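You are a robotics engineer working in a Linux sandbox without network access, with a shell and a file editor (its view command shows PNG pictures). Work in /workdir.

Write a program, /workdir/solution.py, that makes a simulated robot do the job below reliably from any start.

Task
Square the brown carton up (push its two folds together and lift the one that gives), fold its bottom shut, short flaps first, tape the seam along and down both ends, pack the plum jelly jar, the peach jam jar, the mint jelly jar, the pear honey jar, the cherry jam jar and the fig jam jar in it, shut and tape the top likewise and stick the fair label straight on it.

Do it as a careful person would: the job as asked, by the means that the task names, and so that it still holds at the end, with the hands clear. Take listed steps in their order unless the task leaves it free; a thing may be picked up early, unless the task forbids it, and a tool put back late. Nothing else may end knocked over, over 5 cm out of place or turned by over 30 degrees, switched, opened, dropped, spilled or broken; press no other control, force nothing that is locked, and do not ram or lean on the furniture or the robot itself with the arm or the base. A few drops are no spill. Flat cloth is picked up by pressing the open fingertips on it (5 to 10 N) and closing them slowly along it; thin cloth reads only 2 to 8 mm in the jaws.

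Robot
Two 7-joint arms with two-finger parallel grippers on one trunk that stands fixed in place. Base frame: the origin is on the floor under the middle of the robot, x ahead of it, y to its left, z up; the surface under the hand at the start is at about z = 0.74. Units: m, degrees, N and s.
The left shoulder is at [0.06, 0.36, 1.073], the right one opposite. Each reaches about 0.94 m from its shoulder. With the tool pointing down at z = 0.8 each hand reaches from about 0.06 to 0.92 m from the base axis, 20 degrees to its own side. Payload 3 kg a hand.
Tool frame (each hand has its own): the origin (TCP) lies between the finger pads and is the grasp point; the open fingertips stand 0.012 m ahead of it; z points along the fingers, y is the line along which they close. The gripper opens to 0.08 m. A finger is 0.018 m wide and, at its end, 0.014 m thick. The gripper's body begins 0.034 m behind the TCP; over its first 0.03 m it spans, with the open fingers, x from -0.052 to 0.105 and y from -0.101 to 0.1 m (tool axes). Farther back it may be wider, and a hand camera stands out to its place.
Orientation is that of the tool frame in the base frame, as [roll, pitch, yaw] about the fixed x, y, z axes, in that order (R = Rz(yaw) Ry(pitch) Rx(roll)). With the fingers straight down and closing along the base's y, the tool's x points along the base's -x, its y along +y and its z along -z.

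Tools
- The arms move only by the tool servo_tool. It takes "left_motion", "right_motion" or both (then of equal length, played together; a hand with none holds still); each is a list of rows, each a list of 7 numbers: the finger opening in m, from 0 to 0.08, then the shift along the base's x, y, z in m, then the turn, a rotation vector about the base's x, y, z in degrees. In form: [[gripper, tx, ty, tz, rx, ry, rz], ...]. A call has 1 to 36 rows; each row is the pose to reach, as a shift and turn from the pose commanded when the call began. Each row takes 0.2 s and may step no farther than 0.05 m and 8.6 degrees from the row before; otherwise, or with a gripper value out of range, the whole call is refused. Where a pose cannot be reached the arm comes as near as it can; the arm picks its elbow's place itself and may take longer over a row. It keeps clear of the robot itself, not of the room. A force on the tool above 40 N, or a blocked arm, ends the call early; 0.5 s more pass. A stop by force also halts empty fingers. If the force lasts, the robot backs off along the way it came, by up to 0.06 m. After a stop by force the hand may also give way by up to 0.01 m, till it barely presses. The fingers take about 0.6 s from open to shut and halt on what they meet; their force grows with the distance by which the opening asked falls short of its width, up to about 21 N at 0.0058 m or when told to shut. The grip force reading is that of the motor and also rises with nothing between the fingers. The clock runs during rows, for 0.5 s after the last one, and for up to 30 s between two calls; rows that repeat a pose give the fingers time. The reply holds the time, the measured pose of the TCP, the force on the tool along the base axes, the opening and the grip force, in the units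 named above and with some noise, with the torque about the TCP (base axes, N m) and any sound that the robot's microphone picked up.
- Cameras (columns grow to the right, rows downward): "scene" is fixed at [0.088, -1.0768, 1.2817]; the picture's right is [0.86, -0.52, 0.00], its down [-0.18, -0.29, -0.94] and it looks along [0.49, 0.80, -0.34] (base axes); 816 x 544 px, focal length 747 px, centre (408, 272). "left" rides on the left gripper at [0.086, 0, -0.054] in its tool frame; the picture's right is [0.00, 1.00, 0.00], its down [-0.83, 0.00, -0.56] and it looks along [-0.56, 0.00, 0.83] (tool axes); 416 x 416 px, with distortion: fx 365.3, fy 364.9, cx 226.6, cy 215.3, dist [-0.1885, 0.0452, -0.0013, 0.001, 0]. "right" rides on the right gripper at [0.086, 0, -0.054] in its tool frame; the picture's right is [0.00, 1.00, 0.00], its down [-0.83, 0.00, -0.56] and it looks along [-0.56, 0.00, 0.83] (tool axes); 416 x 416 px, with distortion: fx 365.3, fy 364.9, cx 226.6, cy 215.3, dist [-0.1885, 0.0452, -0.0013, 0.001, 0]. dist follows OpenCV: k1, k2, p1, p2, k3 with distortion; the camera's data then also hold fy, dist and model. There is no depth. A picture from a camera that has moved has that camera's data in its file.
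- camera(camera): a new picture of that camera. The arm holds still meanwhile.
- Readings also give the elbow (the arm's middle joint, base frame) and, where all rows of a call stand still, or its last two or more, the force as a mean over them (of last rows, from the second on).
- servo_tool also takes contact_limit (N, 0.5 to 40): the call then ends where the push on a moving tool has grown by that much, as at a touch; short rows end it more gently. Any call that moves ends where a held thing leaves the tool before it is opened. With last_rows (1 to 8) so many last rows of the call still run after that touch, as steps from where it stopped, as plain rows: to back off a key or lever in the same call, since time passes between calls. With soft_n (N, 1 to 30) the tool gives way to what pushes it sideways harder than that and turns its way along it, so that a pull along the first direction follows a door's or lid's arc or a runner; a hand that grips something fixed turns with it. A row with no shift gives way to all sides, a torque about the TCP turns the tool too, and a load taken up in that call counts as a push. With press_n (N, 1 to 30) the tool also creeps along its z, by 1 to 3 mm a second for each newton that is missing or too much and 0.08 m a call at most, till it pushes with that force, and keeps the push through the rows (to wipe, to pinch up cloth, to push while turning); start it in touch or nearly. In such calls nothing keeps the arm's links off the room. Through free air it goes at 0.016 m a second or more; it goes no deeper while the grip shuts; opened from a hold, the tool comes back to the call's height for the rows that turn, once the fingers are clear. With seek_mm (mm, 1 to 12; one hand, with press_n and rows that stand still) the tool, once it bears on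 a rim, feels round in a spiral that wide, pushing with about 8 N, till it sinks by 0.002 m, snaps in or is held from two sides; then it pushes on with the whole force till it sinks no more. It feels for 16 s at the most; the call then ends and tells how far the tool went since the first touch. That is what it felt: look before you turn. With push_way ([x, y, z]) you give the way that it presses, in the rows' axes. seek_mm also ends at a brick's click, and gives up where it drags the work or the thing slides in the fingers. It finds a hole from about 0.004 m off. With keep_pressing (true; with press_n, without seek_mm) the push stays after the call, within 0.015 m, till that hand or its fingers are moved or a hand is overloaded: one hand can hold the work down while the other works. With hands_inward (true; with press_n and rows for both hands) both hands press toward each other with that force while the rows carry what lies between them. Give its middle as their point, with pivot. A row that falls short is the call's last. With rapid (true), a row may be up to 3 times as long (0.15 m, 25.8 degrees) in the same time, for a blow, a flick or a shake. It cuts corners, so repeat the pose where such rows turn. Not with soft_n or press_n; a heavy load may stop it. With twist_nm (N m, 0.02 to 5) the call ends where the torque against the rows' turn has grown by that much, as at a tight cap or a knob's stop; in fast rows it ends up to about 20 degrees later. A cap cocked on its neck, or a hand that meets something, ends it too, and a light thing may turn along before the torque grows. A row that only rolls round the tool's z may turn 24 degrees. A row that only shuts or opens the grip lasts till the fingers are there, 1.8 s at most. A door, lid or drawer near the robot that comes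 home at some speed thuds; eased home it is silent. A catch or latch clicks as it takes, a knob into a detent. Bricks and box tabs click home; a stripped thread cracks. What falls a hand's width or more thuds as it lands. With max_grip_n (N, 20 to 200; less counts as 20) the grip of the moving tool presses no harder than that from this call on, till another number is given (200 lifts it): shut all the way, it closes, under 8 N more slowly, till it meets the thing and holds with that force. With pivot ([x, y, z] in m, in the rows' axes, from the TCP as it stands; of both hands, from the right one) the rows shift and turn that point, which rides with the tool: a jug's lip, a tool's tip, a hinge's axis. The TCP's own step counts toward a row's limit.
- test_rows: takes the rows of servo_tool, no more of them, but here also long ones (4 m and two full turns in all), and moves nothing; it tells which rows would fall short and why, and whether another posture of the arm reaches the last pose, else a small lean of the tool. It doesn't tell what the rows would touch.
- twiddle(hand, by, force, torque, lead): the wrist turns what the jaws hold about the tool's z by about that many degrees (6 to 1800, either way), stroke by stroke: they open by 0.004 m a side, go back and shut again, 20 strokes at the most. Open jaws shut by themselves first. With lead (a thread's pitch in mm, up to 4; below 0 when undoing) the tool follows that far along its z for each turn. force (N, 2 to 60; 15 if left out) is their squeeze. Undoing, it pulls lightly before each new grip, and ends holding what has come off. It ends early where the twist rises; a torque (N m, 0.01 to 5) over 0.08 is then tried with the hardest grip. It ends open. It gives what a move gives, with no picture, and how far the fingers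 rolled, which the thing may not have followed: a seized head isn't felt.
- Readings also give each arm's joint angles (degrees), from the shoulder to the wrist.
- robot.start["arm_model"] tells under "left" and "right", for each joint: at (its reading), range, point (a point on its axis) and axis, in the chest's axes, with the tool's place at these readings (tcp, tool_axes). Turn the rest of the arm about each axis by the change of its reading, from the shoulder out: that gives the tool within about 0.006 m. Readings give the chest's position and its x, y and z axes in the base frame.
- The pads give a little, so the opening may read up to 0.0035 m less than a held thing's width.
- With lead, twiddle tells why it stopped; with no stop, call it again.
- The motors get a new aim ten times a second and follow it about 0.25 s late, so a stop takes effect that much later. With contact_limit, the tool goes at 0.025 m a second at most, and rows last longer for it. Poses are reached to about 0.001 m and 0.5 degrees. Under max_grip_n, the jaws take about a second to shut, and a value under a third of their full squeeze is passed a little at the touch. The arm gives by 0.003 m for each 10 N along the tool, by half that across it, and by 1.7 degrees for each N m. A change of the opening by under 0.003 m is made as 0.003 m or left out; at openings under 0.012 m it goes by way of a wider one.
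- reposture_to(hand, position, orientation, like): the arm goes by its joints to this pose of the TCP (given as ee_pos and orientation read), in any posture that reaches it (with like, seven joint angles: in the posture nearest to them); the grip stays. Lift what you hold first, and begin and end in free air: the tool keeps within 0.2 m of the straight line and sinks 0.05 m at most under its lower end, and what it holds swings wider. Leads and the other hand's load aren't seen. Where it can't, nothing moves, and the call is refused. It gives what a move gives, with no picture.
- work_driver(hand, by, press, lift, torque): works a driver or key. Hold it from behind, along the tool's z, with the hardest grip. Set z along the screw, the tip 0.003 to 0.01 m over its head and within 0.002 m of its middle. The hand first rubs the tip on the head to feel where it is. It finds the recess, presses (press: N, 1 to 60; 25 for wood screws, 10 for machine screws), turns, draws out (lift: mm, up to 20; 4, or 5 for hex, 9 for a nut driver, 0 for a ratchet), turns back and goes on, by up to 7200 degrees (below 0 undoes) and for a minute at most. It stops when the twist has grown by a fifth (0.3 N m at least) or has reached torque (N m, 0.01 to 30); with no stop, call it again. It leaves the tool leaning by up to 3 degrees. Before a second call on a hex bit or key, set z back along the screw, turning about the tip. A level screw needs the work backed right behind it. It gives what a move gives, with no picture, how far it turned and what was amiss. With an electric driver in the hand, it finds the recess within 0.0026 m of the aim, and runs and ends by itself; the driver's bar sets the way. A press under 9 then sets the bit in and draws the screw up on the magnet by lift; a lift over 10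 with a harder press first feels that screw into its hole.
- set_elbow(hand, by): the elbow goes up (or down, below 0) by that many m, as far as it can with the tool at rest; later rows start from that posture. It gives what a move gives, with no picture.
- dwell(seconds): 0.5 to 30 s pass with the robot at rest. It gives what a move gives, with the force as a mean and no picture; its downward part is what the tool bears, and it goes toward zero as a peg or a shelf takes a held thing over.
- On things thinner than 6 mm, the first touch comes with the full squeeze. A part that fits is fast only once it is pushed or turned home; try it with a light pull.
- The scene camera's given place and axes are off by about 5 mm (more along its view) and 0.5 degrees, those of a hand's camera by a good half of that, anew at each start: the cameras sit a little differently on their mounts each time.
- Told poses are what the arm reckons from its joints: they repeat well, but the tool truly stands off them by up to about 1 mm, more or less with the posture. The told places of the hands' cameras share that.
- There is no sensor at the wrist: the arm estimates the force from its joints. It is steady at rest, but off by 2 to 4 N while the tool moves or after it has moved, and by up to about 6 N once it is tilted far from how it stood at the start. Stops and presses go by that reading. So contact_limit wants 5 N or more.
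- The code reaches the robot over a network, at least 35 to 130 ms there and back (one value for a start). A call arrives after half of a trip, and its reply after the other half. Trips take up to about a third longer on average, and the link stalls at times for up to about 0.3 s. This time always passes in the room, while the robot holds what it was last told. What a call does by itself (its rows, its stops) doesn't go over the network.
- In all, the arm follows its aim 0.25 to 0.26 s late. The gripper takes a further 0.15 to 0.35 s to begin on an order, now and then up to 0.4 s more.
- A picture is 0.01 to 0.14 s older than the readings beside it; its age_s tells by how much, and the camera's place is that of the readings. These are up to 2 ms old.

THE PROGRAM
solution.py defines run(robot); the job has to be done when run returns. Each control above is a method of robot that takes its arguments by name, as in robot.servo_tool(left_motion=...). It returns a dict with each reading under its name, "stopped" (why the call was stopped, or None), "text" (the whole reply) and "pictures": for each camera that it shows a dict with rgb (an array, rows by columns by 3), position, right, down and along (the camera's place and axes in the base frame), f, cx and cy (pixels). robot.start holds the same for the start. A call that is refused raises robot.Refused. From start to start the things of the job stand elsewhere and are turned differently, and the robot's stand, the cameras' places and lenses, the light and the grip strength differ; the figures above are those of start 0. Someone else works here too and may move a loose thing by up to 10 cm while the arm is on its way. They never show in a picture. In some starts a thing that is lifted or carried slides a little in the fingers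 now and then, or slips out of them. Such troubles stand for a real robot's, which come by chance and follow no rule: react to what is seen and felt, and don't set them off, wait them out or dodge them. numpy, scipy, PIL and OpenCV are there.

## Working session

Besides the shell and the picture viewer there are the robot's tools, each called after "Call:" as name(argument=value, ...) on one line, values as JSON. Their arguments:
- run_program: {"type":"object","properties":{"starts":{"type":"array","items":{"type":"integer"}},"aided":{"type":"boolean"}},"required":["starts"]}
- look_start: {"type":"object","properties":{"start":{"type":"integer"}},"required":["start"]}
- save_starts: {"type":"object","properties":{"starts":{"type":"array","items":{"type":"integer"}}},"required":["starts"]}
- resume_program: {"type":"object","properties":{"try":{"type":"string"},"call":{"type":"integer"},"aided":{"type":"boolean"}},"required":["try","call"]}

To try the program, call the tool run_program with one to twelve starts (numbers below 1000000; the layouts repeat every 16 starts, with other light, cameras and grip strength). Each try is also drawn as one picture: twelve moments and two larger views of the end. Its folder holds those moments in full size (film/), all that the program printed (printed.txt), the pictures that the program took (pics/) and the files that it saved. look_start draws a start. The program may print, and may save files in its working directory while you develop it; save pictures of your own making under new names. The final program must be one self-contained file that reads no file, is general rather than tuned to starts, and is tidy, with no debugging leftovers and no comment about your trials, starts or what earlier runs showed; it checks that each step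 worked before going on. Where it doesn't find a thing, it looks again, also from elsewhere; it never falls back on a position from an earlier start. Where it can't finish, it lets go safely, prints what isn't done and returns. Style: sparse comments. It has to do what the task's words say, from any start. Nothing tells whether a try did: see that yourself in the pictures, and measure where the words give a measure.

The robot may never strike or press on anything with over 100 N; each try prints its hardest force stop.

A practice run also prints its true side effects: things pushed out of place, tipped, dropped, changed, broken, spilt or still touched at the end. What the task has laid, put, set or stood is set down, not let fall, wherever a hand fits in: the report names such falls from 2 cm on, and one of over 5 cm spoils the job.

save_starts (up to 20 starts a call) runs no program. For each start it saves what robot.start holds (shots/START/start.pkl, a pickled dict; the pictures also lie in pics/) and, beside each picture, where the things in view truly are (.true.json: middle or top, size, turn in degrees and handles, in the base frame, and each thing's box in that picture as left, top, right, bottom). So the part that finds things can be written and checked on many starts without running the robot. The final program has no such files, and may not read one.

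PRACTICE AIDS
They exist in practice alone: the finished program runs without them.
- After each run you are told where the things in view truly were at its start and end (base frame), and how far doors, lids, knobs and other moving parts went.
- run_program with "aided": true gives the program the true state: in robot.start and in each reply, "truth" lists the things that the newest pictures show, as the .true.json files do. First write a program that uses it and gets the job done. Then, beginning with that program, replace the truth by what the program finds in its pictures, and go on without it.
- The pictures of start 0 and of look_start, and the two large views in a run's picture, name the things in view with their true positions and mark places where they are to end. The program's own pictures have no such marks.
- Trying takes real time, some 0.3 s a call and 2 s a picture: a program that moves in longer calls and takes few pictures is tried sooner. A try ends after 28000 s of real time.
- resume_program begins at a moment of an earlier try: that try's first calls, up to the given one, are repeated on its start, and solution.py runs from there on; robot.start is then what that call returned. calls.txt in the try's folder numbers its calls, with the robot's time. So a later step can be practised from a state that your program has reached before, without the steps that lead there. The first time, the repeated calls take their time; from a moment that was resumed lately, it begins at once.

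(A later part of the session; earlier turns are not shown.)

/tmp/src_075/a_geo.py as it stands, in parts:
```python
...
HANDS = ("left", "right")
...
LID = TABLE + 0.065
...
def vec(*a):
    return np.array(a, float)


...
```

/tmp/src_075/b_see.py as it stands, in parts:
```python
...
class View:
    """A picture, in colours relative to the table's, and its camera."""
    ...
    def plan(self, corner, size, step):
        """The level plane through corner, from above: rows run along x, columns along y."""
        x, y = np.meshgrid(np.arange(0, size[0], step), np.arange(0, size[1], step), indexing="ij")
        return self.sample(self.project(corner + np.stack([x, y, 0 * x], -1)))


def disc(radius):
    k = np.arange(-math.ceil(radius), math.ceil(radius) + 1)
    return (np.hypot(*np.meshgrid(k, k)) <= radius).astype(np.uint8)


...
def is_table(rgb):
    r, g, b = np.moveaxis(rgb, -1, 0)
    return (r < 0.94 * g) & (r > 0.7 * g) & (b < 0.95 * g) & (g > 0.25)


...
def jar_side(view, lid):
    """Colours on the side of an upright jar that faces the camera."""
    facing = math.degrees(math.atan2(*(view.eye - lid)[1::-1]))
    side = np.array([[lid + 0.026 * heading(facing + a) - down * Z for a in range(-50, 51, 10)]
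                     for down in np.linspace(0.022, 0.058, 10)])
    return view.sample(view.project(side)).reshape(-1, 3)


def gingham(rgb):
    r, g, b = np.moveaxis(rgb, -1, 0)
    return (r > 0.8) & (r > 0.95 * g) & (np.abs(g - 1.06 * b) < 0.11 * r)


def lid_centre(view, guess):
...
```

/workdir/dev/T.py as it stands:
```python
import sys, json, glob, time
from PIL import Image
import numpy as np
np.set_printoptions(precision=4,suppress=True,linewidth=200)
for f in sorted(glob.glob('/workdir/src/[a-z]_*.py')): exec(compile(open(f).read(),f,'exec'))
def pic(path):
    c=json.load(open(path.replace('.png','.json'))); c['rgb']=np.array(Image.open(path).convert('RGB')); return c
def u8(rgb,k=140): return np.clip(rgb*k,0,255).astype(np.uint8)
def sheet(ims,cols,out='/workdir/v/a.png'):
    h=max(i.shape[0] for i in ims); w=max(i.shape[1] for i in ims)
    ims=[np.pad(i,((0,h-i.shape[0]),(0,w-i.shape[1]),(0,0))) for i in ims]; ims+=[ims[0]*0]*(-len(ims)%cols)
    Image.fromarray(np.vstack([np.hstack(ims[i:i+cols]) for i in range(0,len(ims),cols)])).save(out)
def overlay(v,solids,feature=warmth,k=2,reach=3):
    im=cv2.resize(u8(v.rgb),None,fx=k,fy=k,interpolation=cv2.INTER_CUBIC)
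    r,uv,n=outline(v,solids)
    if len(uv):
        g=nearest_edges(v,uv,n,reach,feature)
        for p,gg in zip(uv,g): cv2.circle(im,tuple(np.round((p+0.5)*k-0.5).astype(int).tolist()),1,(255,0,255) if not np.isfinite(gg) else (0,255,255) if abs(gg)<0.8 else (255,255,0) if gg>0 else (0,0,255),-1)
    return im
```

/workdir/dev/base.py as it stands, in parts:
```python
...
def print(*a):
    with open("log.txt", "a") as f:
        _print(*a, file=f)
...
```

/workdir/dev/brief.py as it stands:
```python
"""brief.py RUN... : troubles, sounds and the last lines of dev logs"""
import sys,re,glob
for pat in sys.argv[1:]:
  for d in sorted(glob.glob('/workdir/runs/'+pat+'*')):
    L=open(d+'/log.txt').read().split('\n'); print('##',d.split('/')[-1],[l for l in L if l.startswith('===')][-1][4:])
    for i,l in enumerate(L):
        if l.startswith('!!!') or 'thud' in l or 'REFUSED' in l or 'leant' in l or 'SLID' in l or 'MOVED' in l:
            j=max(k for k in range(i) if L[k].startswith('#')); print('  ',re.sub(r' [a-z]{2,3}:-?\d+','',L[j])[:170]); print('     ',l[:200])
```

```bash
cd /workdir && cat > /tmp/t1.py <<'E'
exec(open('/workdir/dev/T.py').read())
d='runs/079_start151/pics/'
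fs=sorted(glob.glob(d+'0[0-3]*_[lr]*.png'))
gain={}
ims=[]
for f in fs[2:16]:
    h='left' if 'left' in f else 'right'
    v=View(pic(f),gain.get(h)); gain[h]=v.gain
    step, corner = 0.002, vec(0.5, -0.84, LID)
    blurred = cv2.GaussianBlur(v.plan(corner, (0.56, 1.48), step), (0, 0), 2)
    pink = gingham(blurred) & (blurred[..., 0] > 1.22 * blurred[..., 1]) & (blurred[..., 1] > 0.6)
    cores = cv2.erode(pink.astype(np.uint8), disc(7), borderValue=0)
    middles = cv2.connectedComponentsWithStats(cores)[3][1:]
    print(f[-14:], v.gain*100)
    for c,r in middles:
        g=corner + step * vec(r, c, 0); l=lid_centre(v,g)
        print('   ',g[:2],None if l is None else (l[:2], is_table(jar_side(v,l)).mean()))
    ims.append(u8(v.rgb))
sheet(ims[:12],4)
E
python /tmp/t1.py
```

```text
s/002_left.png [0.7368 0.7407 0.7619]
    [0.6476 0.1302] (array([0.6471, 0.1311]), np.float64(0.0))
    [0.7409 0.1318] (array([0.7405, 0.1326]), np.float64(0.0))
    [0.8419 0.1484] (array([0.8415, 0.1486]), np.float64(0.13636363636363635))
/004_right.png [0.4746 0.495  0.5229]
    [ 0.8918 -0.3191] (array([ 0.8922, -0.3184]), np.float64(0.0))
s/006_left.png [0.7368 0.7407 0.7619]
    [0.6476 0.1305] (array([0.6471, 0.1312]), np.float64(0.0))
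    [0.7408 0.1318] (array([0.7405, 0.1326]), np.float64(0.0))
    [0.8421 0.1487] (array([0.8414, 0.1487]), np.float64(0.13636363636363635))
/008_right.png [0.4746 0.495  0.5229]
    [ 0.8901 -0.3184] (array([ 0.8918, -0.3184]), np.float64(0.0))
s/011_left.png [0.7368 0.7407 0.7619]
    [0.8415 0.146 ] (array([0.8412, 0.1464]), np.float64(0.08181818181818182))
/013_right.png [0.4746 0.495  0.5229]
s/015_left.png [0.7368 0.7407 0.7619]
    [0.6476 0.1332] (array([0.6474, 0.1334]), np.float64(0.0))
    [0.7412 0.1348] (array([0.7408, 0.1347]), np.float64(0.0))
    [0.8423 0.1509] (array([0.8423, 0.1508]), np.float64(0.23636363636363636))
/018_right.png [0.4746 0.495  0.5229]
s/020_left.png [0.7368 0.7407 0.7619]
    [0.6468 0.1298] (array([0.6466, 0.1306]), np.float64(0.0))
    [0.7401 0.131 ] (array([0.7397, 0.1321]), np.float64(0.0))
    [0.8411 0.1478] (array([0.841 , 0.1482]), np.float64(0.09090909090909091))
/022_right.png [0.4746 0.495  0.5229]
s/025_left.png [0.7368 0.7407 0.7619]
    [0.6485 0.1287] (array([0.6483, 0.1294]), np.float64(0.0))
    [0.7427 0.1298] (array([0.7422, 0.1307]), np.float64(0.0))
    [0.8431 0.1464] (array([0.8428, 0.1472]), np.float64(0.10909090909090909))
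/027_right.png [0.4746 0.495  0.5229]
    [ 0.89   -0.3188] (array([ 0.8929, -0.3174]), np.float64(0.0))
/030_right.png [0.4746 0.495  0.5229]
/032_right.png [0.4746 0.495  0.5229]
```

View /workdir/v/a.png

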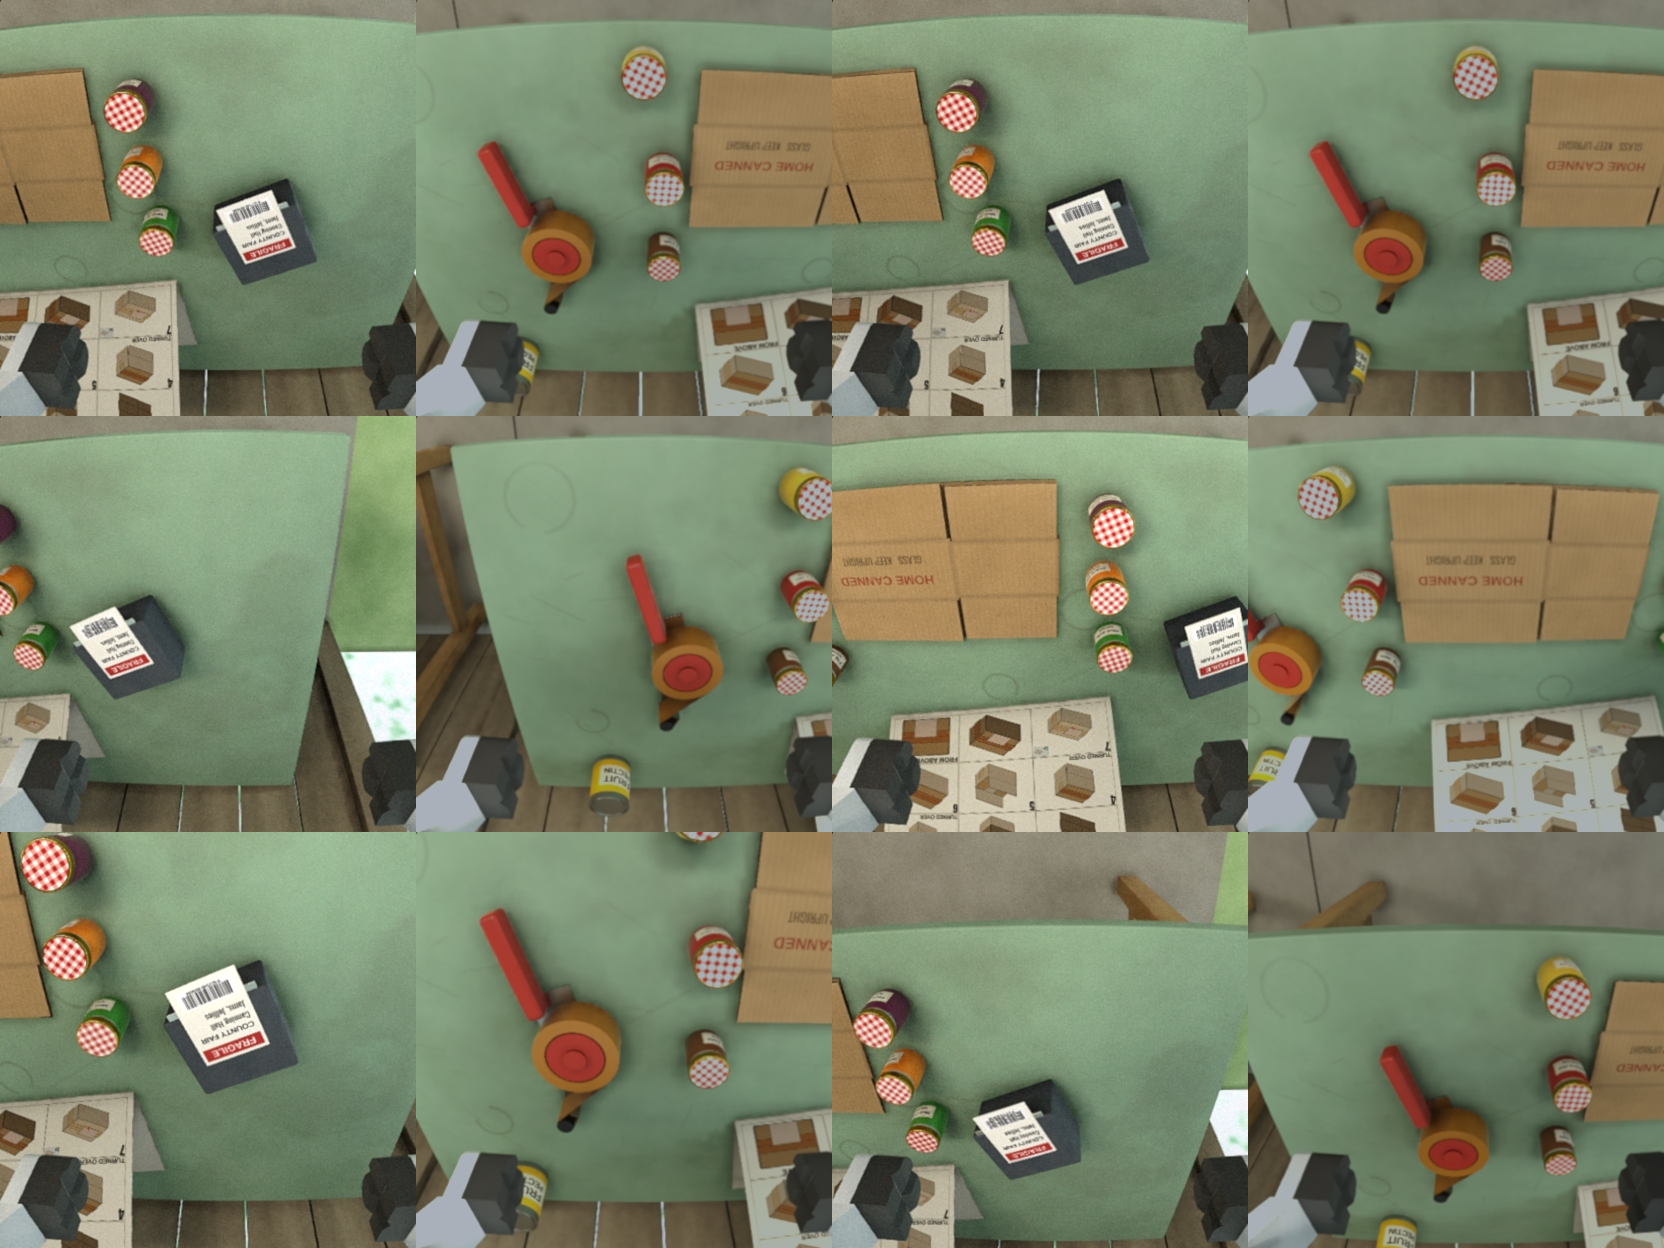

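```bash
cd /workdir && ls shots | tr '\n' ' '; cat > /tmp/t2.py <<'E'
exec(open('/workdir/dev/T.py').read())
import os
rows=[]
for d in sorted(glob.glob('runs/07[2-9]_start*')):
    out=[]
    for h in HANDS:
        fs=sorted(glob.glob(d+'/pics/*_%s.png'%h))
        if len(fs)<2: continue
        p=pic(fs[1]); v=View(p); out.append((255*v.gain).round(2))
    rows.append((min(o.min() for o in out),d,out))
for r in sorted(rows,key=lambda r:r[0]): print(r[1][5:],*r[2])
p=pic('runs/079_start151/pics/004_right.png'); print(p['rgb'][65:80,215:235].reshape(-1,3)[::12])
E
python /tmp/t2.py
```

```text
0 1 10 11 12 13 14 15 2 3 4 5 6 7 8 9 079_start151 [1.88 1.89 1.94] [1.21 1.26 1.33]
075_start132 [1.36 1.33 1.25] [1.47 1.47 1.41]
079_start148 [1.64 1.68 1.66] [1.25 1.29 1.29]
075_start128 [1.49 1.49 1.44] [1.88 1.96 1.94]
079_start146 [1.65 1.5  1.45] [1.71 1.73 1.81]
073_start12 [1.8  1.7  1.67] [1.66 1.62 1.59]
073_start7 [1.66 1.63 1.7 ] [1.71 1.7  1.63]
074_start5 [1.8  1.75 1.63] [2.04 2.11 2.04]
077_start7 [1.66 1.65 1.7 ] [1.7  1.7  1.63]
078_start5 [1.8  1.76 1.63] [2.04 2.11 2.02]
072_start120 [1.77 1.83 1.92] [1.64 1.72 1.79]
079_start153 [1.95 1.85 1.74] [1.64 1.7  1.7 ]
074_start0 [1.76 1.72 1.65] [1.9  1.85 1.82]
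076_start0 [1.76 1.72 1.65] [1.9  1.85 1.82]
078_start0 [1.76 1.72 1.65] [1.9  1.85 1.82]
079_start145 [1.76 1.68 1.65] [1.9  1.92 1.92]
073_start2 [1.82 1.8  1.76] [1.66 1.73 1.79]
079_start152 [1.66 1.7  1.71] [1.77 1.89 1.98]
075_start134 [1.76 1.75 1.74] [1.67 1.71 1.79]
075_start133 [1.83 1.85 1.81] [1.71 1.76 1.69]
075_start136 [1.69 1.73 1.74] [1.76 1.78 1.82]
079_start165 [1.78 1.8  1.76] [1.7  1.76 1.77]
072_start117 [1.97 1.98 2.  ] [1.71 1.8  1.82]
072_start115 [1.74 1.77 1.79] [1.93 1.96 2.02]
075_start137 [1.74 1.8  1.84] [2.06 2.12 2.19]
072_start114 [1.85 1.85 1.76] [1.88 1.88 1.77]
075_start135 [1.88 1.86 1.85] [1.76 1.8  1.87]
078_start4 [1.98 1.98 2.  ] [1.77 1.82 1.84]
079_start149 [2.28 2.2  2.19] [2.04 1.88 1.77]
072_start119 [1.78 1.81 1.81] [2.08 2.09 2.08]
079_start161 [1.78 1.82 1.84] [1.86 1.9  1.96]
072_start116 [1.8  1.85 1.84] [1.98 2.02 2.06]
072_start118 [1.86 1.86 1.82] [1.9  1.83 1.82]
079_start147 [2.06 2.04 1.98] [1.88 1.86 1.82]
075_start131 [1.9  1.92 1.84] [2.21 2.18 2.06]
072_start113 [1.93 1.89 1.85] [2.06 2.02 2.06]
072_start121 [1.93 1.98 1.96] [1.86 1.95 1.96]
076_start8 [1.86 1.89 1.98] [2.1  2.11 2.24]
077_start8 [1.86 1.89 1.98] [2.08 2.11 2.24]
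079_start144 [2.16 2.16 2.02] [1.97 1.98 1.89]
075_start129 [2.04 1.99 1.94] [1.98 2.02 1.98]
079_start150 [2.   1.98 2.06] [2.08 2.11 2.24]
074_start6 [2.   2.01 2.06] [2.75 2.83 3.  ]
078_start6 [2.   2.01 2.06] [2.75 2.83 3.  ]
072_start112 [2.1  2.11 2.19] [2.04 2.06 2.19]
075_start130 [2.19 2.14 2.19] [2.14 2.14 2.24]
[[255 255 241]
 [255 229 208]
 [255 255 245]
 [234 132 116]
 [255 236 219]
 [255 227 207]
 [255 253 237]
 [244 167 149]
 [233 133 118]
 [255 255 244]
 [255 253 238]
 [255 248 231]
 [217  94  80]
 [255 255 245]
 [255 223 201]
 [255 255 244]
 [223 103  89]
 [255 252 236]
 [255 253 240]
 [255 254 242]
 [233 137 121]
 [242 163 147]
 [255 252 238]
 [255 214 194]
 [255 228 210]]
```

```bash
cd /workdir && python dev/brief.py 079 2>&1 | cut -c1-260 | head -90; grep -n "TROUBLE" runs/079_start148/log.txt; ls runs/079_start152 runs/079_start152/film
```

```text
## 079_start144 STEP 13 end, after call 475, real 4388 s
## 079_start145 STEP 13 end, after call 475, real 4355 s
## 079_start146 STEP 13 end, after call 511, real 4527 s
   #33 43s take_jar:937<park:1010 | l [0.854,0.153,0.828] F[0,-2,1] o0.0741 m38/2  C[0.685,-0.031,0.742] -81.0/0
          MOVED mint jelly jar [0.853 0.153 0.772] -> [0.911 0.151 0.773] -94.0 0
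   #35 47s shut:600<take_jar:939 | l [0.855,0.153,0.798] F[-2,-3,1] o0.0000 m34/2  C[0.685,-0.031,0.742] -81.0/0
      !!! TROUBLE in making room round the carton: the fingers missed a jar
## 079_start147 STEP 13 end, after call 527, real 4535 s
   #36 50s park:1012<park_jars:997 | l [0.872,0.167,0.898] F[0,-1,0] o0.0408 m40/4  C[0.739,-0.021,0.742] -103.0/0
      !!! TROUBLE in making room round the carton: stopped in row 3 (left hand): the held thing left the tool; the commanded pose is now the measured one
   #92 131s take_jar:937<park:1010 | r [0.875,-0.303,0.827] F[-1,-1,-1] o0.0741 m38/2  C[0.739,-0.021,0.742] -103.0/0
          MOVED fig jam jar [ 0.876 -0.304  0.772] -> [ 0.939 -0.361  0.772] -98.0 0
   #94 136s shut:600<take_jar:939 | r [0.875,-0.303,0.797] F[0,-2,0] o0.0000 m35/2  C[0.739,-0.021,0.742] -103.0/0
      !!! TROUBLE in making room round the carton: the fingers missed a jar
   #406 735s put_down:842<pack:1046 | r [0.729,-0.134,0.885] F[1,-2,-2] o0.0508 m57/2 
          SLID fig jam jar [ 0.  -0.1  3.5]
## 079_start148 STEP 13 end, after call 518, real 4457 s
   #307 543s scan:857<survey_jars:870 | r [0.52,-0.45,1.1] F[0,0,-1] o0.0801 m43/4  C[0.667,-0.173,0.787] 172.0/90
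      !!! TROUBLE in packing the jars: not all jars are in sight
## 079_start149 STEP 13 end, after call 547, real 4761 s
   #69 98s park:1012<park_jars:998 | r [0.856,-0.368,0.898] F[1,1,1] o0.0000 m42/4 
      !!! TROUBLE in making room round the carton: stopped in row 3 (right hand): the held thing left the tool; the commanded pose is now the measured one
   #438 790s lay_tape:1345<tape:1309 | r [0.412,-0.057,0.867] F[-4,4,-2] o0.0226 m17/4 q[11,20,12,156,136,80,-76]  C[0.681,-0.176,0.787] 172.0/90
          SLID red tape gun [ 0.5 -3.1 -0.3]
   #444 804s put_down:842<put_gun_back:1278 | r [0.8,-0.508,0.786] F[2,-1,-4] o0.0221 m45/2  C[0.681,-0.176,0.787] 172.0/90
          SLID red tape gun [-0.7  3.1  0.5]
   #484 880s lay_tape:1345<tape:1309 | r [0.412,-0.057,0.868] F[-6,3,1] o0.0225 m18/4 q[2,20,20,156,135,78,-77]  C[0.681,-0.176,0.787] 172.0/90
          SLID red tape gun [ 0.6 -3.2 -1. ]
## 079_start150 STEP 13 end, after call 486, real 4308 s
## 079_start151 STEP 0 making room round the carton, after call 0, real 0 s
   #29 36s see_fallen:884<stand_jar:972 | r [0.813,-0.499,0.959] F[-1,-1,1] o0.0801 m38/4  C[0.726,-0.035,0.742] -90.0/0
      !!! TROUBLE in making room round the carton: the fallen jar isn't in sight
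   #61 74s scan:857<survey_jars:870 | r [0.521,-0.45,1.101] F[-1,-1,0] o0.0801 m43/4  C[0.726,-0.035,0.742] -90.0/0
      !!! TROUBLE in making room round the carton: not all jars are in sight
   #93 116s scan:857<survey_jars:870 | r [0.52,-0.45,1.1] F[0,-1,0] o0.0801 m43/4  C[0.726,-0.035,0.742] -90.0/0
      !!! TROUBLE in making room round the carton: not all jars are in sight
   #125 159s scan:857<survey_jars:870 | r [0.522,-0.449,1.1] F[0,-1,-2] o0.0801 m43/4  C[0.726,-0.035,0.742] -90.0/0
      !!! TROUBLE in making room round the carton: not all jars are in sight
   #157 199s scan:857<survey_jars:870 | r [0.519,-0.449,1.1] F[-2,0,-2] o0.0801 m43/4  C[0.726,-0.035,0.742] -90.0/0
      !!! TROUBLE in making room round the carton: not all jars are in sight
   #189 240s scan:857<survey_jars:870 | r [0.52,-0.45,1.1] F[-1,-1,0] o0.0801 m43/4  C[0.726,-0.035,0.742] -90.0/0
      !!! TROUBLE in making room round the carton: not all jars are in sight
   #221 285s scan:857<survey_jars:870 | r [0.52,-0.45,1.1] F[0,0,-2] o0.0801 m43/4  C[0.726,-0.035,0.742] -90.0/0
      !!! TROUBLE in making room round the carton: not all jars are in sight
   #253 323s scan:857<survey_jars:870 | r [0.521,-0.45,1.1] F[-3,1,-2] o0.0801 m43/4  C[0.726,-0.035,0.742] -90.0/0
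      !!! TROUBLE in making room round the carton: not all jars are in sight
   #285 364s scan:857<survey_jars:870 | r [0.521,-0.45,1.1] F[0,0,-1] o0.0801 m43/4  C[0.726,-0.035,0.742] -90.0/0
      !!! TROUBLE in making room round the carton: not all jars are in sight
   #317 404s scan:857<survey_jars:870 | r [0.52,-0.45,1.099] F[-1,-1,-2] o0.0801 m43/4  C[0.726,-0.035,0.742] -90.0/0
      !!! TROUBLE in making room round the carton: not all jars are in sight
   #349 445s scan:857<survey_jars:870 | r [0.519,-0.45,1.1] F[0,-2,0] o0.0801 m43/4  C[0.726,-0.035,0.742] -90.0/0
      !!! TROUBLE in making room round the carton: not all jars are in sight
   #381 489s scan:857<survey_jars:870 | r [0.52,-0.448,1.1] F[-2,0,-1] o0.0801 m43/4  C[0.726,-0.035,0.742] -90.0/0
      !!! TROUBLE in making room round the carton: not all jars are in sight
## 079_start152 STEP 11 taping the top, after call 406, real 3466 s
   #58 80s park:1012<park_jars:998 | r [0.754,-0.354,0.899] F[0,0,-1] o0.0144 m62/2 
      !!! TROUBLE in making room round the carton: stopped in row 3 (right hand): the held thing left the tool; the commanded pose is now the measured one
   #422 761s lay_tape:1322<tape:1309 | r [0.746,-0.37,0.986] F[1,-1,-1] o0.0000 m66/4 q[11,31,-22,91,40,66,13]  C[0.666,-0.169,0.787] 172.0/90
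      !!! TROUBLE in taping the top: stopped in row 7 (right hand): the held thing left the tool; the commanded pose is now the measured one
   #428 769s attempt:816<let_go:837 | l [0.588,-0.083,1.086] F[0,2,-1] o0.0514 m68/4  C[0.666,-0.169,0.787] 172.0/90
          MOVED red tape gun [ 0.749 -0.523  0.919] -> [ 0.717 -0.375  0.767] 57.0 176
   #450 802s scan:857<search:861 | r [0.521,-0.45,1.1] F[-3,-1,-3] o0.0799 m43/4  C[0.666,-0.169,0.787] 172.0/90
      !!! TROUBLE in taping the top: the tape gun isn't in sight
   #458 813s reposture:608<attempt:816 | l [0.579,0.321,1.1] F[1,1,-1] o0.0504 m53/4 q[-12,-6,16,121,2,65,3]  C[0.666,-0.169,0.787] 172.0/90
          MOVED red tape gun [ 0.717 -0.375  0.767] -> [ 0.701 -0.371  0.767] 55.0 176
   #479 843s scan:857<search:861 | r [0.521,-0.449,1.101] F[-1,0,-2] o0.0799 m43/4  C[0.666,-0.169,0.787] 172.0/90
      !!! TROUBLE in taping the top: the tape gun isn't in sight
   #487 854s reposture:608<attempt:816 | l [0.58,0.32,1.1] F[1,1,-1] o0.0502 m53/4 q[-13,-6,17,121,2,65,3]  C[0.666,-0.169,0.787] 172.0/90
          MOVED red tape gun [ 0.701 -0.371  0.767] -> [ 0.686 -0.366  0.767] 53.0 175
   #508 884s scan:857<search:861 | r [0.521,-0.45,1.101] F[1,-1,-2] o0.0799 m43/4  C[0.666,-0.169,0.787] 172.0/90
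      !!! TROUBLE in taping the top: the tape gun isn't in sight
   #516 896s reposture:608<attempt:816 | l [0.581,0.32,1.099] F[0,1,-1] o0.0504 m53/4 q[-13,-6,17,121,2,65,3]  C[0.666,-0.169,0.787] 172.0/90
          MOVED red tape gun [ 0.686 -0.366  0.767] -> [ 0.671 -0.361  0.768] 51.0 174
   #537 922s scan:857<search:861 | r [0.52,-0.45,1.1] F[0,0,-1] o0.0799 m43/4  C[0.666,-0.169,0.787] 172.0/90
      !!! TROUBLE in taping the top: the tape gun isn't in sight
   #545 933s reposture:608<attempt:816 | l [0.58,0.318,1.1] F[1,2,-1] o0.0511 m53/4 q[-12,-6,16,121,2,65,3]  C[0.666,-0.169,0.787] 172.0/90
          MOVED red tape gun [ 0.671 -0.361  0.768] -> [ 0.662 -0.358  0.767] 48.0 175
## 079_start153 STEP 13 end, after call 501, real 4335 s
   #22 25s take_jar:937<park:1010 | l [0.757,0.149,0.827] F[-3,-3,2] o0.0739 m49/2  C[0.75,-0.028,0.742] -90.0/0
          MOVED peach jam jar [0.766 0.143 0.772] -> [0.719 0.162 0.772] -54.0 0
   #24 28s shut:600<take_jar:939 | l [0.758,0.149,0.798] F[-1,-1,1] o0.0000 m46/2  C[0.75,-0.028,0.742] -90.0/0
      !!! TROUBLE in making room round the carton: the fingers missed a jar
## 079_start161 STEP 13 end, after call 528, real 4514 s
   #58 82s park:1012<park_jars:998 | r [0.75,-0.343,0.898] F[1,0,0] o0.0000 m63/2  C[0.712,-0.046,0.742] -99.0/0
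          MOVED cherry jam jar [ 0.75  -0.342  0.773] -> [ 0.754 -0.33   0.772] -92.0 0
   #58 82s park:1012<park_jars:998 | r [0.75,-0.343,0.898] F[1,0,0] o0.0000 m63/2  C[0.712,-0.046,0.742] -99.0/0
      !!! TROUBLE in making room round the carton: stopped in row 3 (right hand): the held thing left the tool; the commanded pose is now the measured one
   #218 366s lay_tape:1322<tape:1309 | r [0.794,-0.389,0.993] F[2,0,0] o0.0000 m54/4 q[-9,36,3,79,20,63,19]  C[0.657,-0.172,0.859] -10.0/90
      !!! TROUBLE in taping the bottom: stopped in row 5 (right hand): the held thing left the tool; the commanded pose is now the measured one
   #225 377s reposture:608<attempt:816 | l [0.579,0.321,1.1] F[-1,0,0] o0.0513 m52/4 q[-10,-6,14,121,2,65,3]  C[0.653,-0.171,0.859] -10.0/90
277:!!! TROUBLE in packing the jars: not all jars are in sight
runs/079_start152:
calls.txt
film
film.png
fit002.jpg
fit004.jpg
fit068.jpg
fit070.jpg
fit126.jpg
fit134.jpg
fit146.jpg
fit157.jpg
fit161.jpg
fit165.jpg
fit176.jpg
fit180.jpg
fit189.jpg
fit193.jpg
fit201.jpg
fit205.jpg
fit213.jpg
fit246.jpg
fit256.jpg
fit272.jpg
fit276.jpg
fit287.jpg
fit298.jpg
fit302.jpg
fit385.jpg
fit390.jpg
fit405.jpg
fit409.jpg
fit417.jpg
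fit433.jpg
fit462.jpg
fit491.jpg
fit520.jpg
log.txt
pics
printed.txt
solution.py
state01.pkl
state02.pkl
state03.pkl
state04.pkl
state05.pkl
state06.pkl
state07.pkl
state08.pkl
state09.pkl
state10.pkl
state11.pkl

runs/079_start152/film:
00_0s.png
01_38s.png
02_74s.png
03_110s.png
04_157s.png
05_224s.png
06_309s.png
07_434s.png
08_599s.png
09_703s.png
10_823s.png
11_934s.png
```

Call:
save_starts(starts=[2000,2001,2002,2003,2004,2005,2006,2007,2008,2009,2010,2011,2012,2013,2014,2015,2016,2017,2018,2019])

```text
shots/2000: start.pkl, pics/000_scene.true.json, pics/000_right.true.json, pics/000_left.true.json
shots/2001: start.pkl, pics/000_scene.true.json, pics/000_right.true.json, pics/000_left.true.json
shots/2002: start.pkl, pics/000_scene.true.json, pics/000_right.true.json, pics/000_left.true.json
shots/2003: start.pkl, pics/000_scene.true.json, pics/000_right.true.json, pics/000_left.true.json
shots/2004: start.pkl, pics/000_scene.true.json, pics/000_right.true.json, pics/000_left.true.json
shots/2005: start.pkl, pics/000_scene.true.json, pics/000_right.true.json, pics/000_left.true.json
shots/2006: start.pkl, pics/000_scene.true.json, pics/000_right.true.json, pics/000_left.true.json
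shots/2007: start.pkl, pics/000_scene.true.json, pics/000_right.true.json, pics/000_left.true.json
shots/2008: start.pkl, pics/000_scene.true.json, pics/000_right.true.json, pics/000_left.true.json
shots/2009: start.pkl, pics/000_scene.true.json, pics/000_right.true.json, pics/000_left.true.json
shots/2010: start.pkl, pics/000_scene.true.json, pics/000_right.true.json, pics/000_left.true.json
shots/2011: start.pkl, pics/000_scene.true.json, pics/000_right.true.json, pics/000_left.true.json
shots/2012: start.pkl, pics/000_scene.true.json, pics/000_right.true.json, pics/000_left.true.json
shots/2013: start.pkl, pics/000_scene.true.json, pics/000_right.true.json, pics/000_left.true.json
shots/2014: start.pkl, pics/000_scene.true.json, pics/000_right.true.json, pics/000_left.true.json
shots/2015: start.pkl, pics/000_scene.true.json, pics/000_right.true.json, pics/000_left.true.json
shots/2016: start.pkl, pics/000_scene.true.json, pics/000_right.true.json, pics/000_left.true.json
shots/2017: start.pkl, pics/000_scene.true.json, pics/000_right.true.json, pics/000_left.true.json
shots/2018: start.pkl, pics/000_scene.true.json, pics/000_right.true.json, pics/000_left.true.json
shots/2019: start.pkl, pics/000_scene.true.json, pics/000_right.true.json, pics/000_left.true.json
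```

Call:
save_starts(starts=[2020,2021,2022,2023,2024,2025,2026,2027,2028,2029,2030,2031,2032,2033,2034,2035,2036,2037,2038,2039])

```text
shots/2020: start.pkl, pics/000_scene.true.json, pics/000_right.true.json, pics/000_left.true.json
shots/2021: start.pkl, pics/000_scene.true.json, pics/000_right.true.json, pics/000_left.true.json
shots/2022: start.pkl, pics/000_scene.true.json, pics/000_right.true.json, pics/000_left.true.json
shots/2023: start.pkl, pics/000_scene.true.json, pics/000_right.true.json, pics/000_left.true.json
shots/2024: start.pkl, pics/000_scene.true.json, pics/000_right.true.json, pics/000_left.true.json
shots/2025: start.pkl, pics/000_scene.true.json, pics/000_right.true.json, pics/000_left.true.json
shots/2026: start.pkl, pics/000_scene.true.json, pics/000_right.true.json, pics/000_left.true.json
shots/2027: start.pkl, pics/000_scene.true.json, pics/000_right.true.json, pics/000_left.true.json
shots/2028: start.pkl, pics/000_scene.true.json, pics/000_right.true.json, pics/000_left.true.json
shots/2029: start.pkl, pics/000_scene.true.json, pics/000_right.true.json, pics/000_left.true.json
shots/2030: start.pkl, pics/000_scene.true.json, pics/000_right.true.json, pics/000_left.true.json
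shots/2031: start.pkl, pics/000_scene.true.json, pics/000_right.true.json, pics/000_left.true.json
shots/2032: start.pkl, pics/000_scene.true.json, pics/000_right.true.json, pics/000_left.true.json
shots/2033: start.pkl, pics/000_scene.true.json, pics/000_right.true.json, pics/000_left.true.json
shots/2034: start.pkl, pics/000_scene.true.json, pics/000_right.true.json, pics/000_left.true.json
shots/2035: start.pkl, pics/000_scene.true.json, pics/000_right.true.json, pics/000_left.true.json
shots/2036: start.pkl, pics/000_scene.true.json, pics/000_right.true.json, pics/000_left.true.json
shots/2037: start.pkl, pics/000_scene.true.json, pics/000_right.true.json, pics/000_left.true.json
shots/2038: start.pkl, pics/000_scene.true.json, pics/000_right.true.json, pics/000_left.true.json
shots/2039: start.pkl, pics/000_scene.true.json, pics/000_right.true.json, pics/000_left.true.json
```

Call:
save_starts(starts=[2040,2041,2042,2043,2044,2045,2046,2047,2048,2049,2050,2051,2052,2053,2054,2055,2056,2057,2058,2059])

```text
shots/2040: start.pkl, pics/000_scene.true.json, pics/000_right.true.json, pics/000_left.true.json
shots/2041: start.pkl, pics/000_scene.true.json, pics/000_right.true.json, pics/000_left.true.json
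shots/2042: start.pkl, pics/000_scene.true.json, pics/000_right.true.json, pics/000_left.true.json
shots/2043: start.pkl, pics/000_scene.true.json, pics/000_right.true.json, pics/000_left.true.json
shots/2044: start.pkl, pics/000_scene.true.json, pics/000_right.true.json, pics/000_left.true.json
shots/2045: start.pkl, pics/000_scene.true.json, pics/000_right.true.json, pics/000_left.true.json
shots/2046: start.pkl, pics/000_scene.true.json, pics/000_right.true.json, pics/000_left.true.json
shots/2047: start.pkl, pics/000_scene.true.json, pics/000_right.true.json, pics/000_left.true.json
shots/2048: start.pkl, pics/000_scene.true.json, pics/000_right.true.json, pics/000_left.true.json
shots/2049: start.pkl, pics/000_scene.true.json, pics/000_right.true.json, pics/000_left.true.json
shots/2050: start.pkl, pics/000_scene.true.json, pics/000_right.true.json, pics/000_left.true.json
shots/2051: start.pkl, pics/000_scene.true.json, pics/000_right.true.json, pics/000_left.true.json
shots/2052: start.pkl, pics/000_scene.true.json, pics/000_right.true.json, pics/000_left.true.json
shots/2053: start.pkl, pics/000_scene.true.json, pics/000_right.true.json, pics/000_left.true.json
shots/2054: start.pkl, pics/000_scene.true.json, pics/000_right.true.json, pics/000_left.true.json
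shots/2055: start.pkl, pics/000_scene.true.json, pics/000_right.true.json, pics/000_left.true.json
shots/2056: start.pkl, pics/000_scene.true.json, pics/000_right.true.json, pics/000_left.true.json
shots/2057: start.pkl, pics/000_scene.true.json, pics/000_right.true.json, pics/000_left.true.json
shots/2058: start.pkl, pics/000_scene.true.json, pics/000_right.true.json, pics/000_left.true.json
shots/2059: start.pkl, pics/000_scene.true.json, pics/000_right.true.json, pics/000_left.true.json
```

Call:
save_starts(starts=[2060,2061,2062,2063,2064,2065,2066,2067,2068,2069,2070,2071,2072,2073,2074,2075,2076,2077,2078,2079])

```text
shots/2060: start.pkl, pics/000_scene.true.json, pics/000_right.true.json, pics/000_left.true.json
shots/2061: start.pkl, pics/000_scene.true.json, pics/000_right.true.json, pics/000_left.true.json
shots/2062: start.pkl, pics/000_scene.true.json, pics/000_right.true.json, pics/000_left.true.json
shots/2063: start.pkl, pics/000_scene.true.json, pics/000_right.true.json, pics/000_left.true.json
shots/2064: start.pkl, pics/000_scene.true.json, pics/000_right.true.json, pics/000_left.true.json
shots/2065: start.pkl, pics/000_scene.true.json, pics/000_right.true.json, pics/000_left.true.json
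shots/2066: start.pkl, pics/000_scene.true.json, pics/000_right.true.json, pics/000_left.true.json
shots/2067: start.pkl, pics/000_scene.true.json, pics/000_right.true.json, pics/000_left.true.json
shots/2068: start.pkl, pics/000_scene.true.json, pics/000_right.true.json, pics/000_left.true.json
shots/2069: start.pkl, pics/000_scene.true.json, pics/000_right.true.json, pics/000_left.true.json
shots/2070: start.pkl, pics/000_scene.true.json, pics/000_right.true.json, pics/000_left.true.json
shots/2071: start.pkl, pics/000_scene.true.json, pics/000_right.true.json, pics/000_left.true.json
shots/2072: start.pkl, pics/000_scene.true.json, pics/000_right.true.json, pics/000_left.true.json
shots/2073: start.pkl, pics/000_scene.true.json, pics/000_right.true.json, pics/000_left.true.json
shots/2074: start.pkl, pics/000_scene.true.json, pics/000_right.true.json, pics/000_left.true.json
shots/2075: start.pkl, pics/000_scene.true.json, pics/000_right.true.json, pics/000_left.true.json
shots/2076: start.pkl, pics/000_scene.true.json, pics/000_right.true.json, pics/000_left.true.json
shots/2077: start.pkl, pics/000_scene.true.json, pics/000_right.true.json, pics/000_left.true.json
shots/2078: start.pkl, pics/000_scene.true.json, pics/000_right.true.json, pics/000_left.true.json
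shots/2079: start.pkl, pics/000_scene.true.json, pics/000_right.true.json, pics/000_left.true.json
```

Call:
save_starts(starts=[2080,2081,2082,2083,2084,2085,2086,2087,2088,2089,2090,2091,2092,2093,2094,2095,2096,2097,2098,2099])

```text
shots/2080: start.pkl, pics/000_scene.true.json, pics/000_right.true.json, pics/000_left.true.json
shots/2081: start.pkl, pics/000_scene.true.json, pics/000_right.true.json, pics/000_left.true.json
shots/2082: start.pkl, pics/000_scene.true.json, pics/000_right.true.json, pics/000_left.true.json
shots/2083: start.pkl, pics/000_scene.true.json, pics/000_right.true.json, pics/000_left.true.json
shots/2084: start.pkl, pics/000_scene.true.json, pics/000_right.true.json, pics/000_left.true.json
shots/2085: start.pkl, pics/000_scene.true.json, pics/000_right.true.json, pics/000_left.true.json
shots/2086: start.pkl, pics/000_scene.true.json, pics/000_right.true.json, pics/000_left.true.json
shots/2087: start.pkl, pics/000_scene.true.json, pics/000_right.true.json, pics/000_left.true.json
shots/2088: start.pkl, pics/000_scene.true.json, pics/000_right.true.json, pics/000_left.true.json
shots/2089: start.pkl, pics/000_scene.true.json, pics/000_right.true.json, pics/000_left.true.json
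shots/2090: start.pkl, pics/000_scene.true.json, pics/000_right.true.json, pics/000_left.true.json
shots/2091: start.pkl, pics/000_scene.true.json, pics/000_right.true.json, pics/000_left.true.json
shots/2092: start.pkl, pics/000_scene.true.json, pics/000_right.true.json, pics/000_left.true.json
shots/2093: start.pkl, pics/000_scene.true.json, pics/000_right.true.json, pics/000_left.true.json
shots/2094: start.pkl, pics/000_scene.true.json, pics/000_right.true.json, pics/000_left.true.json
shots/2095: start.pkl, pics/000_scene.true.json, pics/000_right.true.json, pics/000_left.true.json
shots/2096: start.pkl, pics/000_scene.true.json, pics/000_right.true.json, pics/000_left.true.json
shots/2097: start.pkl, pics/000_scene.true.json, pics/000_right.true.json, pics/000_left.true.json
shots/2098: start.pkl, pics/000_scene.true.json, pics/000_right.true.json, pics/000_left.true.json
shots/2099: start.pkl, pics/000_scene.true.json, pics/000_right.true.json, pics/000_left.true.json
```

Call:
save_starts(starts=[2100,2101,2102,2103,2104,2105,2106,2107,2108,2109,2110,2111,2112,2113,2114,2115,2116,2117,2118,2119])

```text
shots/2100: start.pkl, pics/000_scene.true.json, pics/000_right.true.json, pics/000_left.true.json
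shots/2101: start.pkl, pics/000_scene.true.json, pics/000_right.true.json, pics/000_left.true.json
shots/2102: start.pkl, pics/000_scene.true.json, pics/000_right.true.json, pics/000_left.true.json
shots/2103: start.pkl, pics/000_scene.true.json, pics/000_right.true.json, pics/000_left.true.json
shots/2104: start.pkl, pics/000_scene.true.json, pics/000_right.true.json, pics/000_left.true.json
shots/2105: start.pkl, pics/000_scene.true.json, pics/000_right.true.json, pics/000_left.true.json
shots/2106: start.pkl, pics/000_scene.true.json, pics/000_right.true.json, pics/000_left.true.json
shots/2107: start.pkl, pics/000_scene.true.json, pics/000_right.true.json, pics/000_left.true.json
shots/2108: start.pkl, pics/000_scene.true.json, pics/000_right.true.json, pics/000_left.true.json
shots/2109: start.pkl, pics/000_scene.true.json, pics/000_right.true.json, pics/000_left.true.json
shots/2110: start.pkl, pics/000_scene.true.json, pics/000_right.true.json, pics/000_left.true.json
shots/2111: start.pkl, pics/000_scene.true.json, pics/000_right.true.json, pics/000_left.true.json
shots/2112: start.pkl, pics/000_scene.true.json, pics/000_right.true.json, pics/000_left.true.json
shots/2113: start.pkl, pics/000_scene.true.json, pics/000_right.true.json, pics/000_left.true.json
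shots/2114: start.pkl, pics/000_scene.true.json, pics/000_right.true.json, pics/000_left.true.json
shots/2115: start.pkl, pics/000_scene.true.json, pics/000_right.true.json, pics/000_left.true.json
shots/2116: start.pkl, pics/000_scene.true.json, pics/000_right.true.json, pics/000_left.true.json
shots/2117: start.pkl, pics/000_scene.true.json, pics/000_right.true.json, pics/000_left.true.json
shots/2118: start.pkl, pics/000_scene.true.json, pics/000_right.true.json, pics/000_left.true.json
shots/2119: start.pkl, pics/000_scene.true.json, pics/000_right.true.json, pics/000_left.true.json
```

```bash
cd /workdir; cat > /tmp/t3.py <<'E'
exec(open('/workdir/dev/T.py').read())
rows=[]
for d in sorted(glob.glob('shots/2???')):
    for h in HANDS:
        p=pic(d+'/pics/000_%s.png'%h); v=View(p)
        g=cv2.cvtColor(p['rgb'],cv2.COLOR_RGB2GRAY).astype(np.float32)
        tab=cv2.erode(is_table(cv2.blur(v.rgb,(5,5))).astype(np.uint8),disc(6))>0
        noise=np.std((v.rgb[...,1]-cv2.blur(v.rgb[...,1],(5,5)))[tab])
        rows.append((d[6:],h,(255*v.gain).round(2),round(float(noise),3)))
rows.sort(key=lambda r:r[2].min())
for r in rows[:16]+rows[-6:]: print(*r)
print('noise',sorted(rows,key=lambda r:-r[3])[:5])
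print(np.percentile([r[2].min() for r in rows],[1,5,10,25,50,75,90,99]))
for s in (151,148):
    print(s,255*View(pic('runs/079_start%d/pics/000_right.png'%s)).gain)
ims=[pic('shots/%s/pics/000_%s.png'%r[:2])['rgb'] for r in rows[:8]+rows[-4:]]
sheet(ims,4)
E
python /tmp/t3.py
```

```text
2039 right [1.3  1.41 1.43] 0.009
2107 right [1.69 1.57 1.42] 0.014
2113 right [1.59 1.52 1.42] 0.013
2046 right [1.43 1.48 1.49] 0.012
2074 right [1.49 1.44 1.43] 0.012
2081 right [1.55 1.48 1.43] 0.011
2047 right [1.52 1.49 1.47] 0.01
2077 right [1.48 1.48 1.47] 0.016
2106 right [1.64 1.56 1.47] 0.014
2016 right [1.49 1.54 1.65] 0.011
2087 right [1.49 1.53 1.55] 0.008
2098 right [1.49 1.55 1.58] 0.014
2019 right [1.5  1.53 1.59] 0.008
2097 right [1.51 1.61 1.69] 0.011
2014 right [1.59 1.57 1.52] 0.011
2015 left [1.7  1.65 1.52] 0.013
2042 right [2.25 2.28 2.4 ] 0.011
2118 right [2.35 2.32 2.27] 0.016
2044 right [2.33 2.32 2.32] 0.009
2104 left [2.43 2.48 2.58] 0.014
2042 left [2.46 2.71 3.19] 0.021
2085 left [2.82 2.51 6.58] nan
noise [('2024', 'left', array([2.12, 2.14, 2.15]), 0.022), ('2042', 'left', array([2.46, 2.71, 3.19]), 0.021), ('2063', 'right', array([1.98, 2.06, 2.06]), 0.02), ('2093', 'left', array([1.65, 1.7 , 1.67]), 0.019), ('2114', 'left', array([2.38, 2.26, 2.17]), 0.019)]
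[1.4239 1.4995 1.53   1.6575 1.77   1.88   2.04   2.3871]
151 [1.2526 1.2879 1.36  ]
148 [1.2675 1.301  1.2994]
numpy/_core/_methods.py:222: RuntimeWarning: Degrees of freedom <= 0 for slice
  ret = _var(a, axis=axis, dtype=dtype, out=out, ddof=ddof,
numpy/_core/_methods.py:180: RuntimeWarning: invalid value encountered in divide
  arrmean = um.true_divide(arrmean, div, out=arrmean,
numpy/_core/_methods.py:214: RuntimeWarning: invalid value encountered in divide
  ret = ret.dtype.type(ret / rcount)
```

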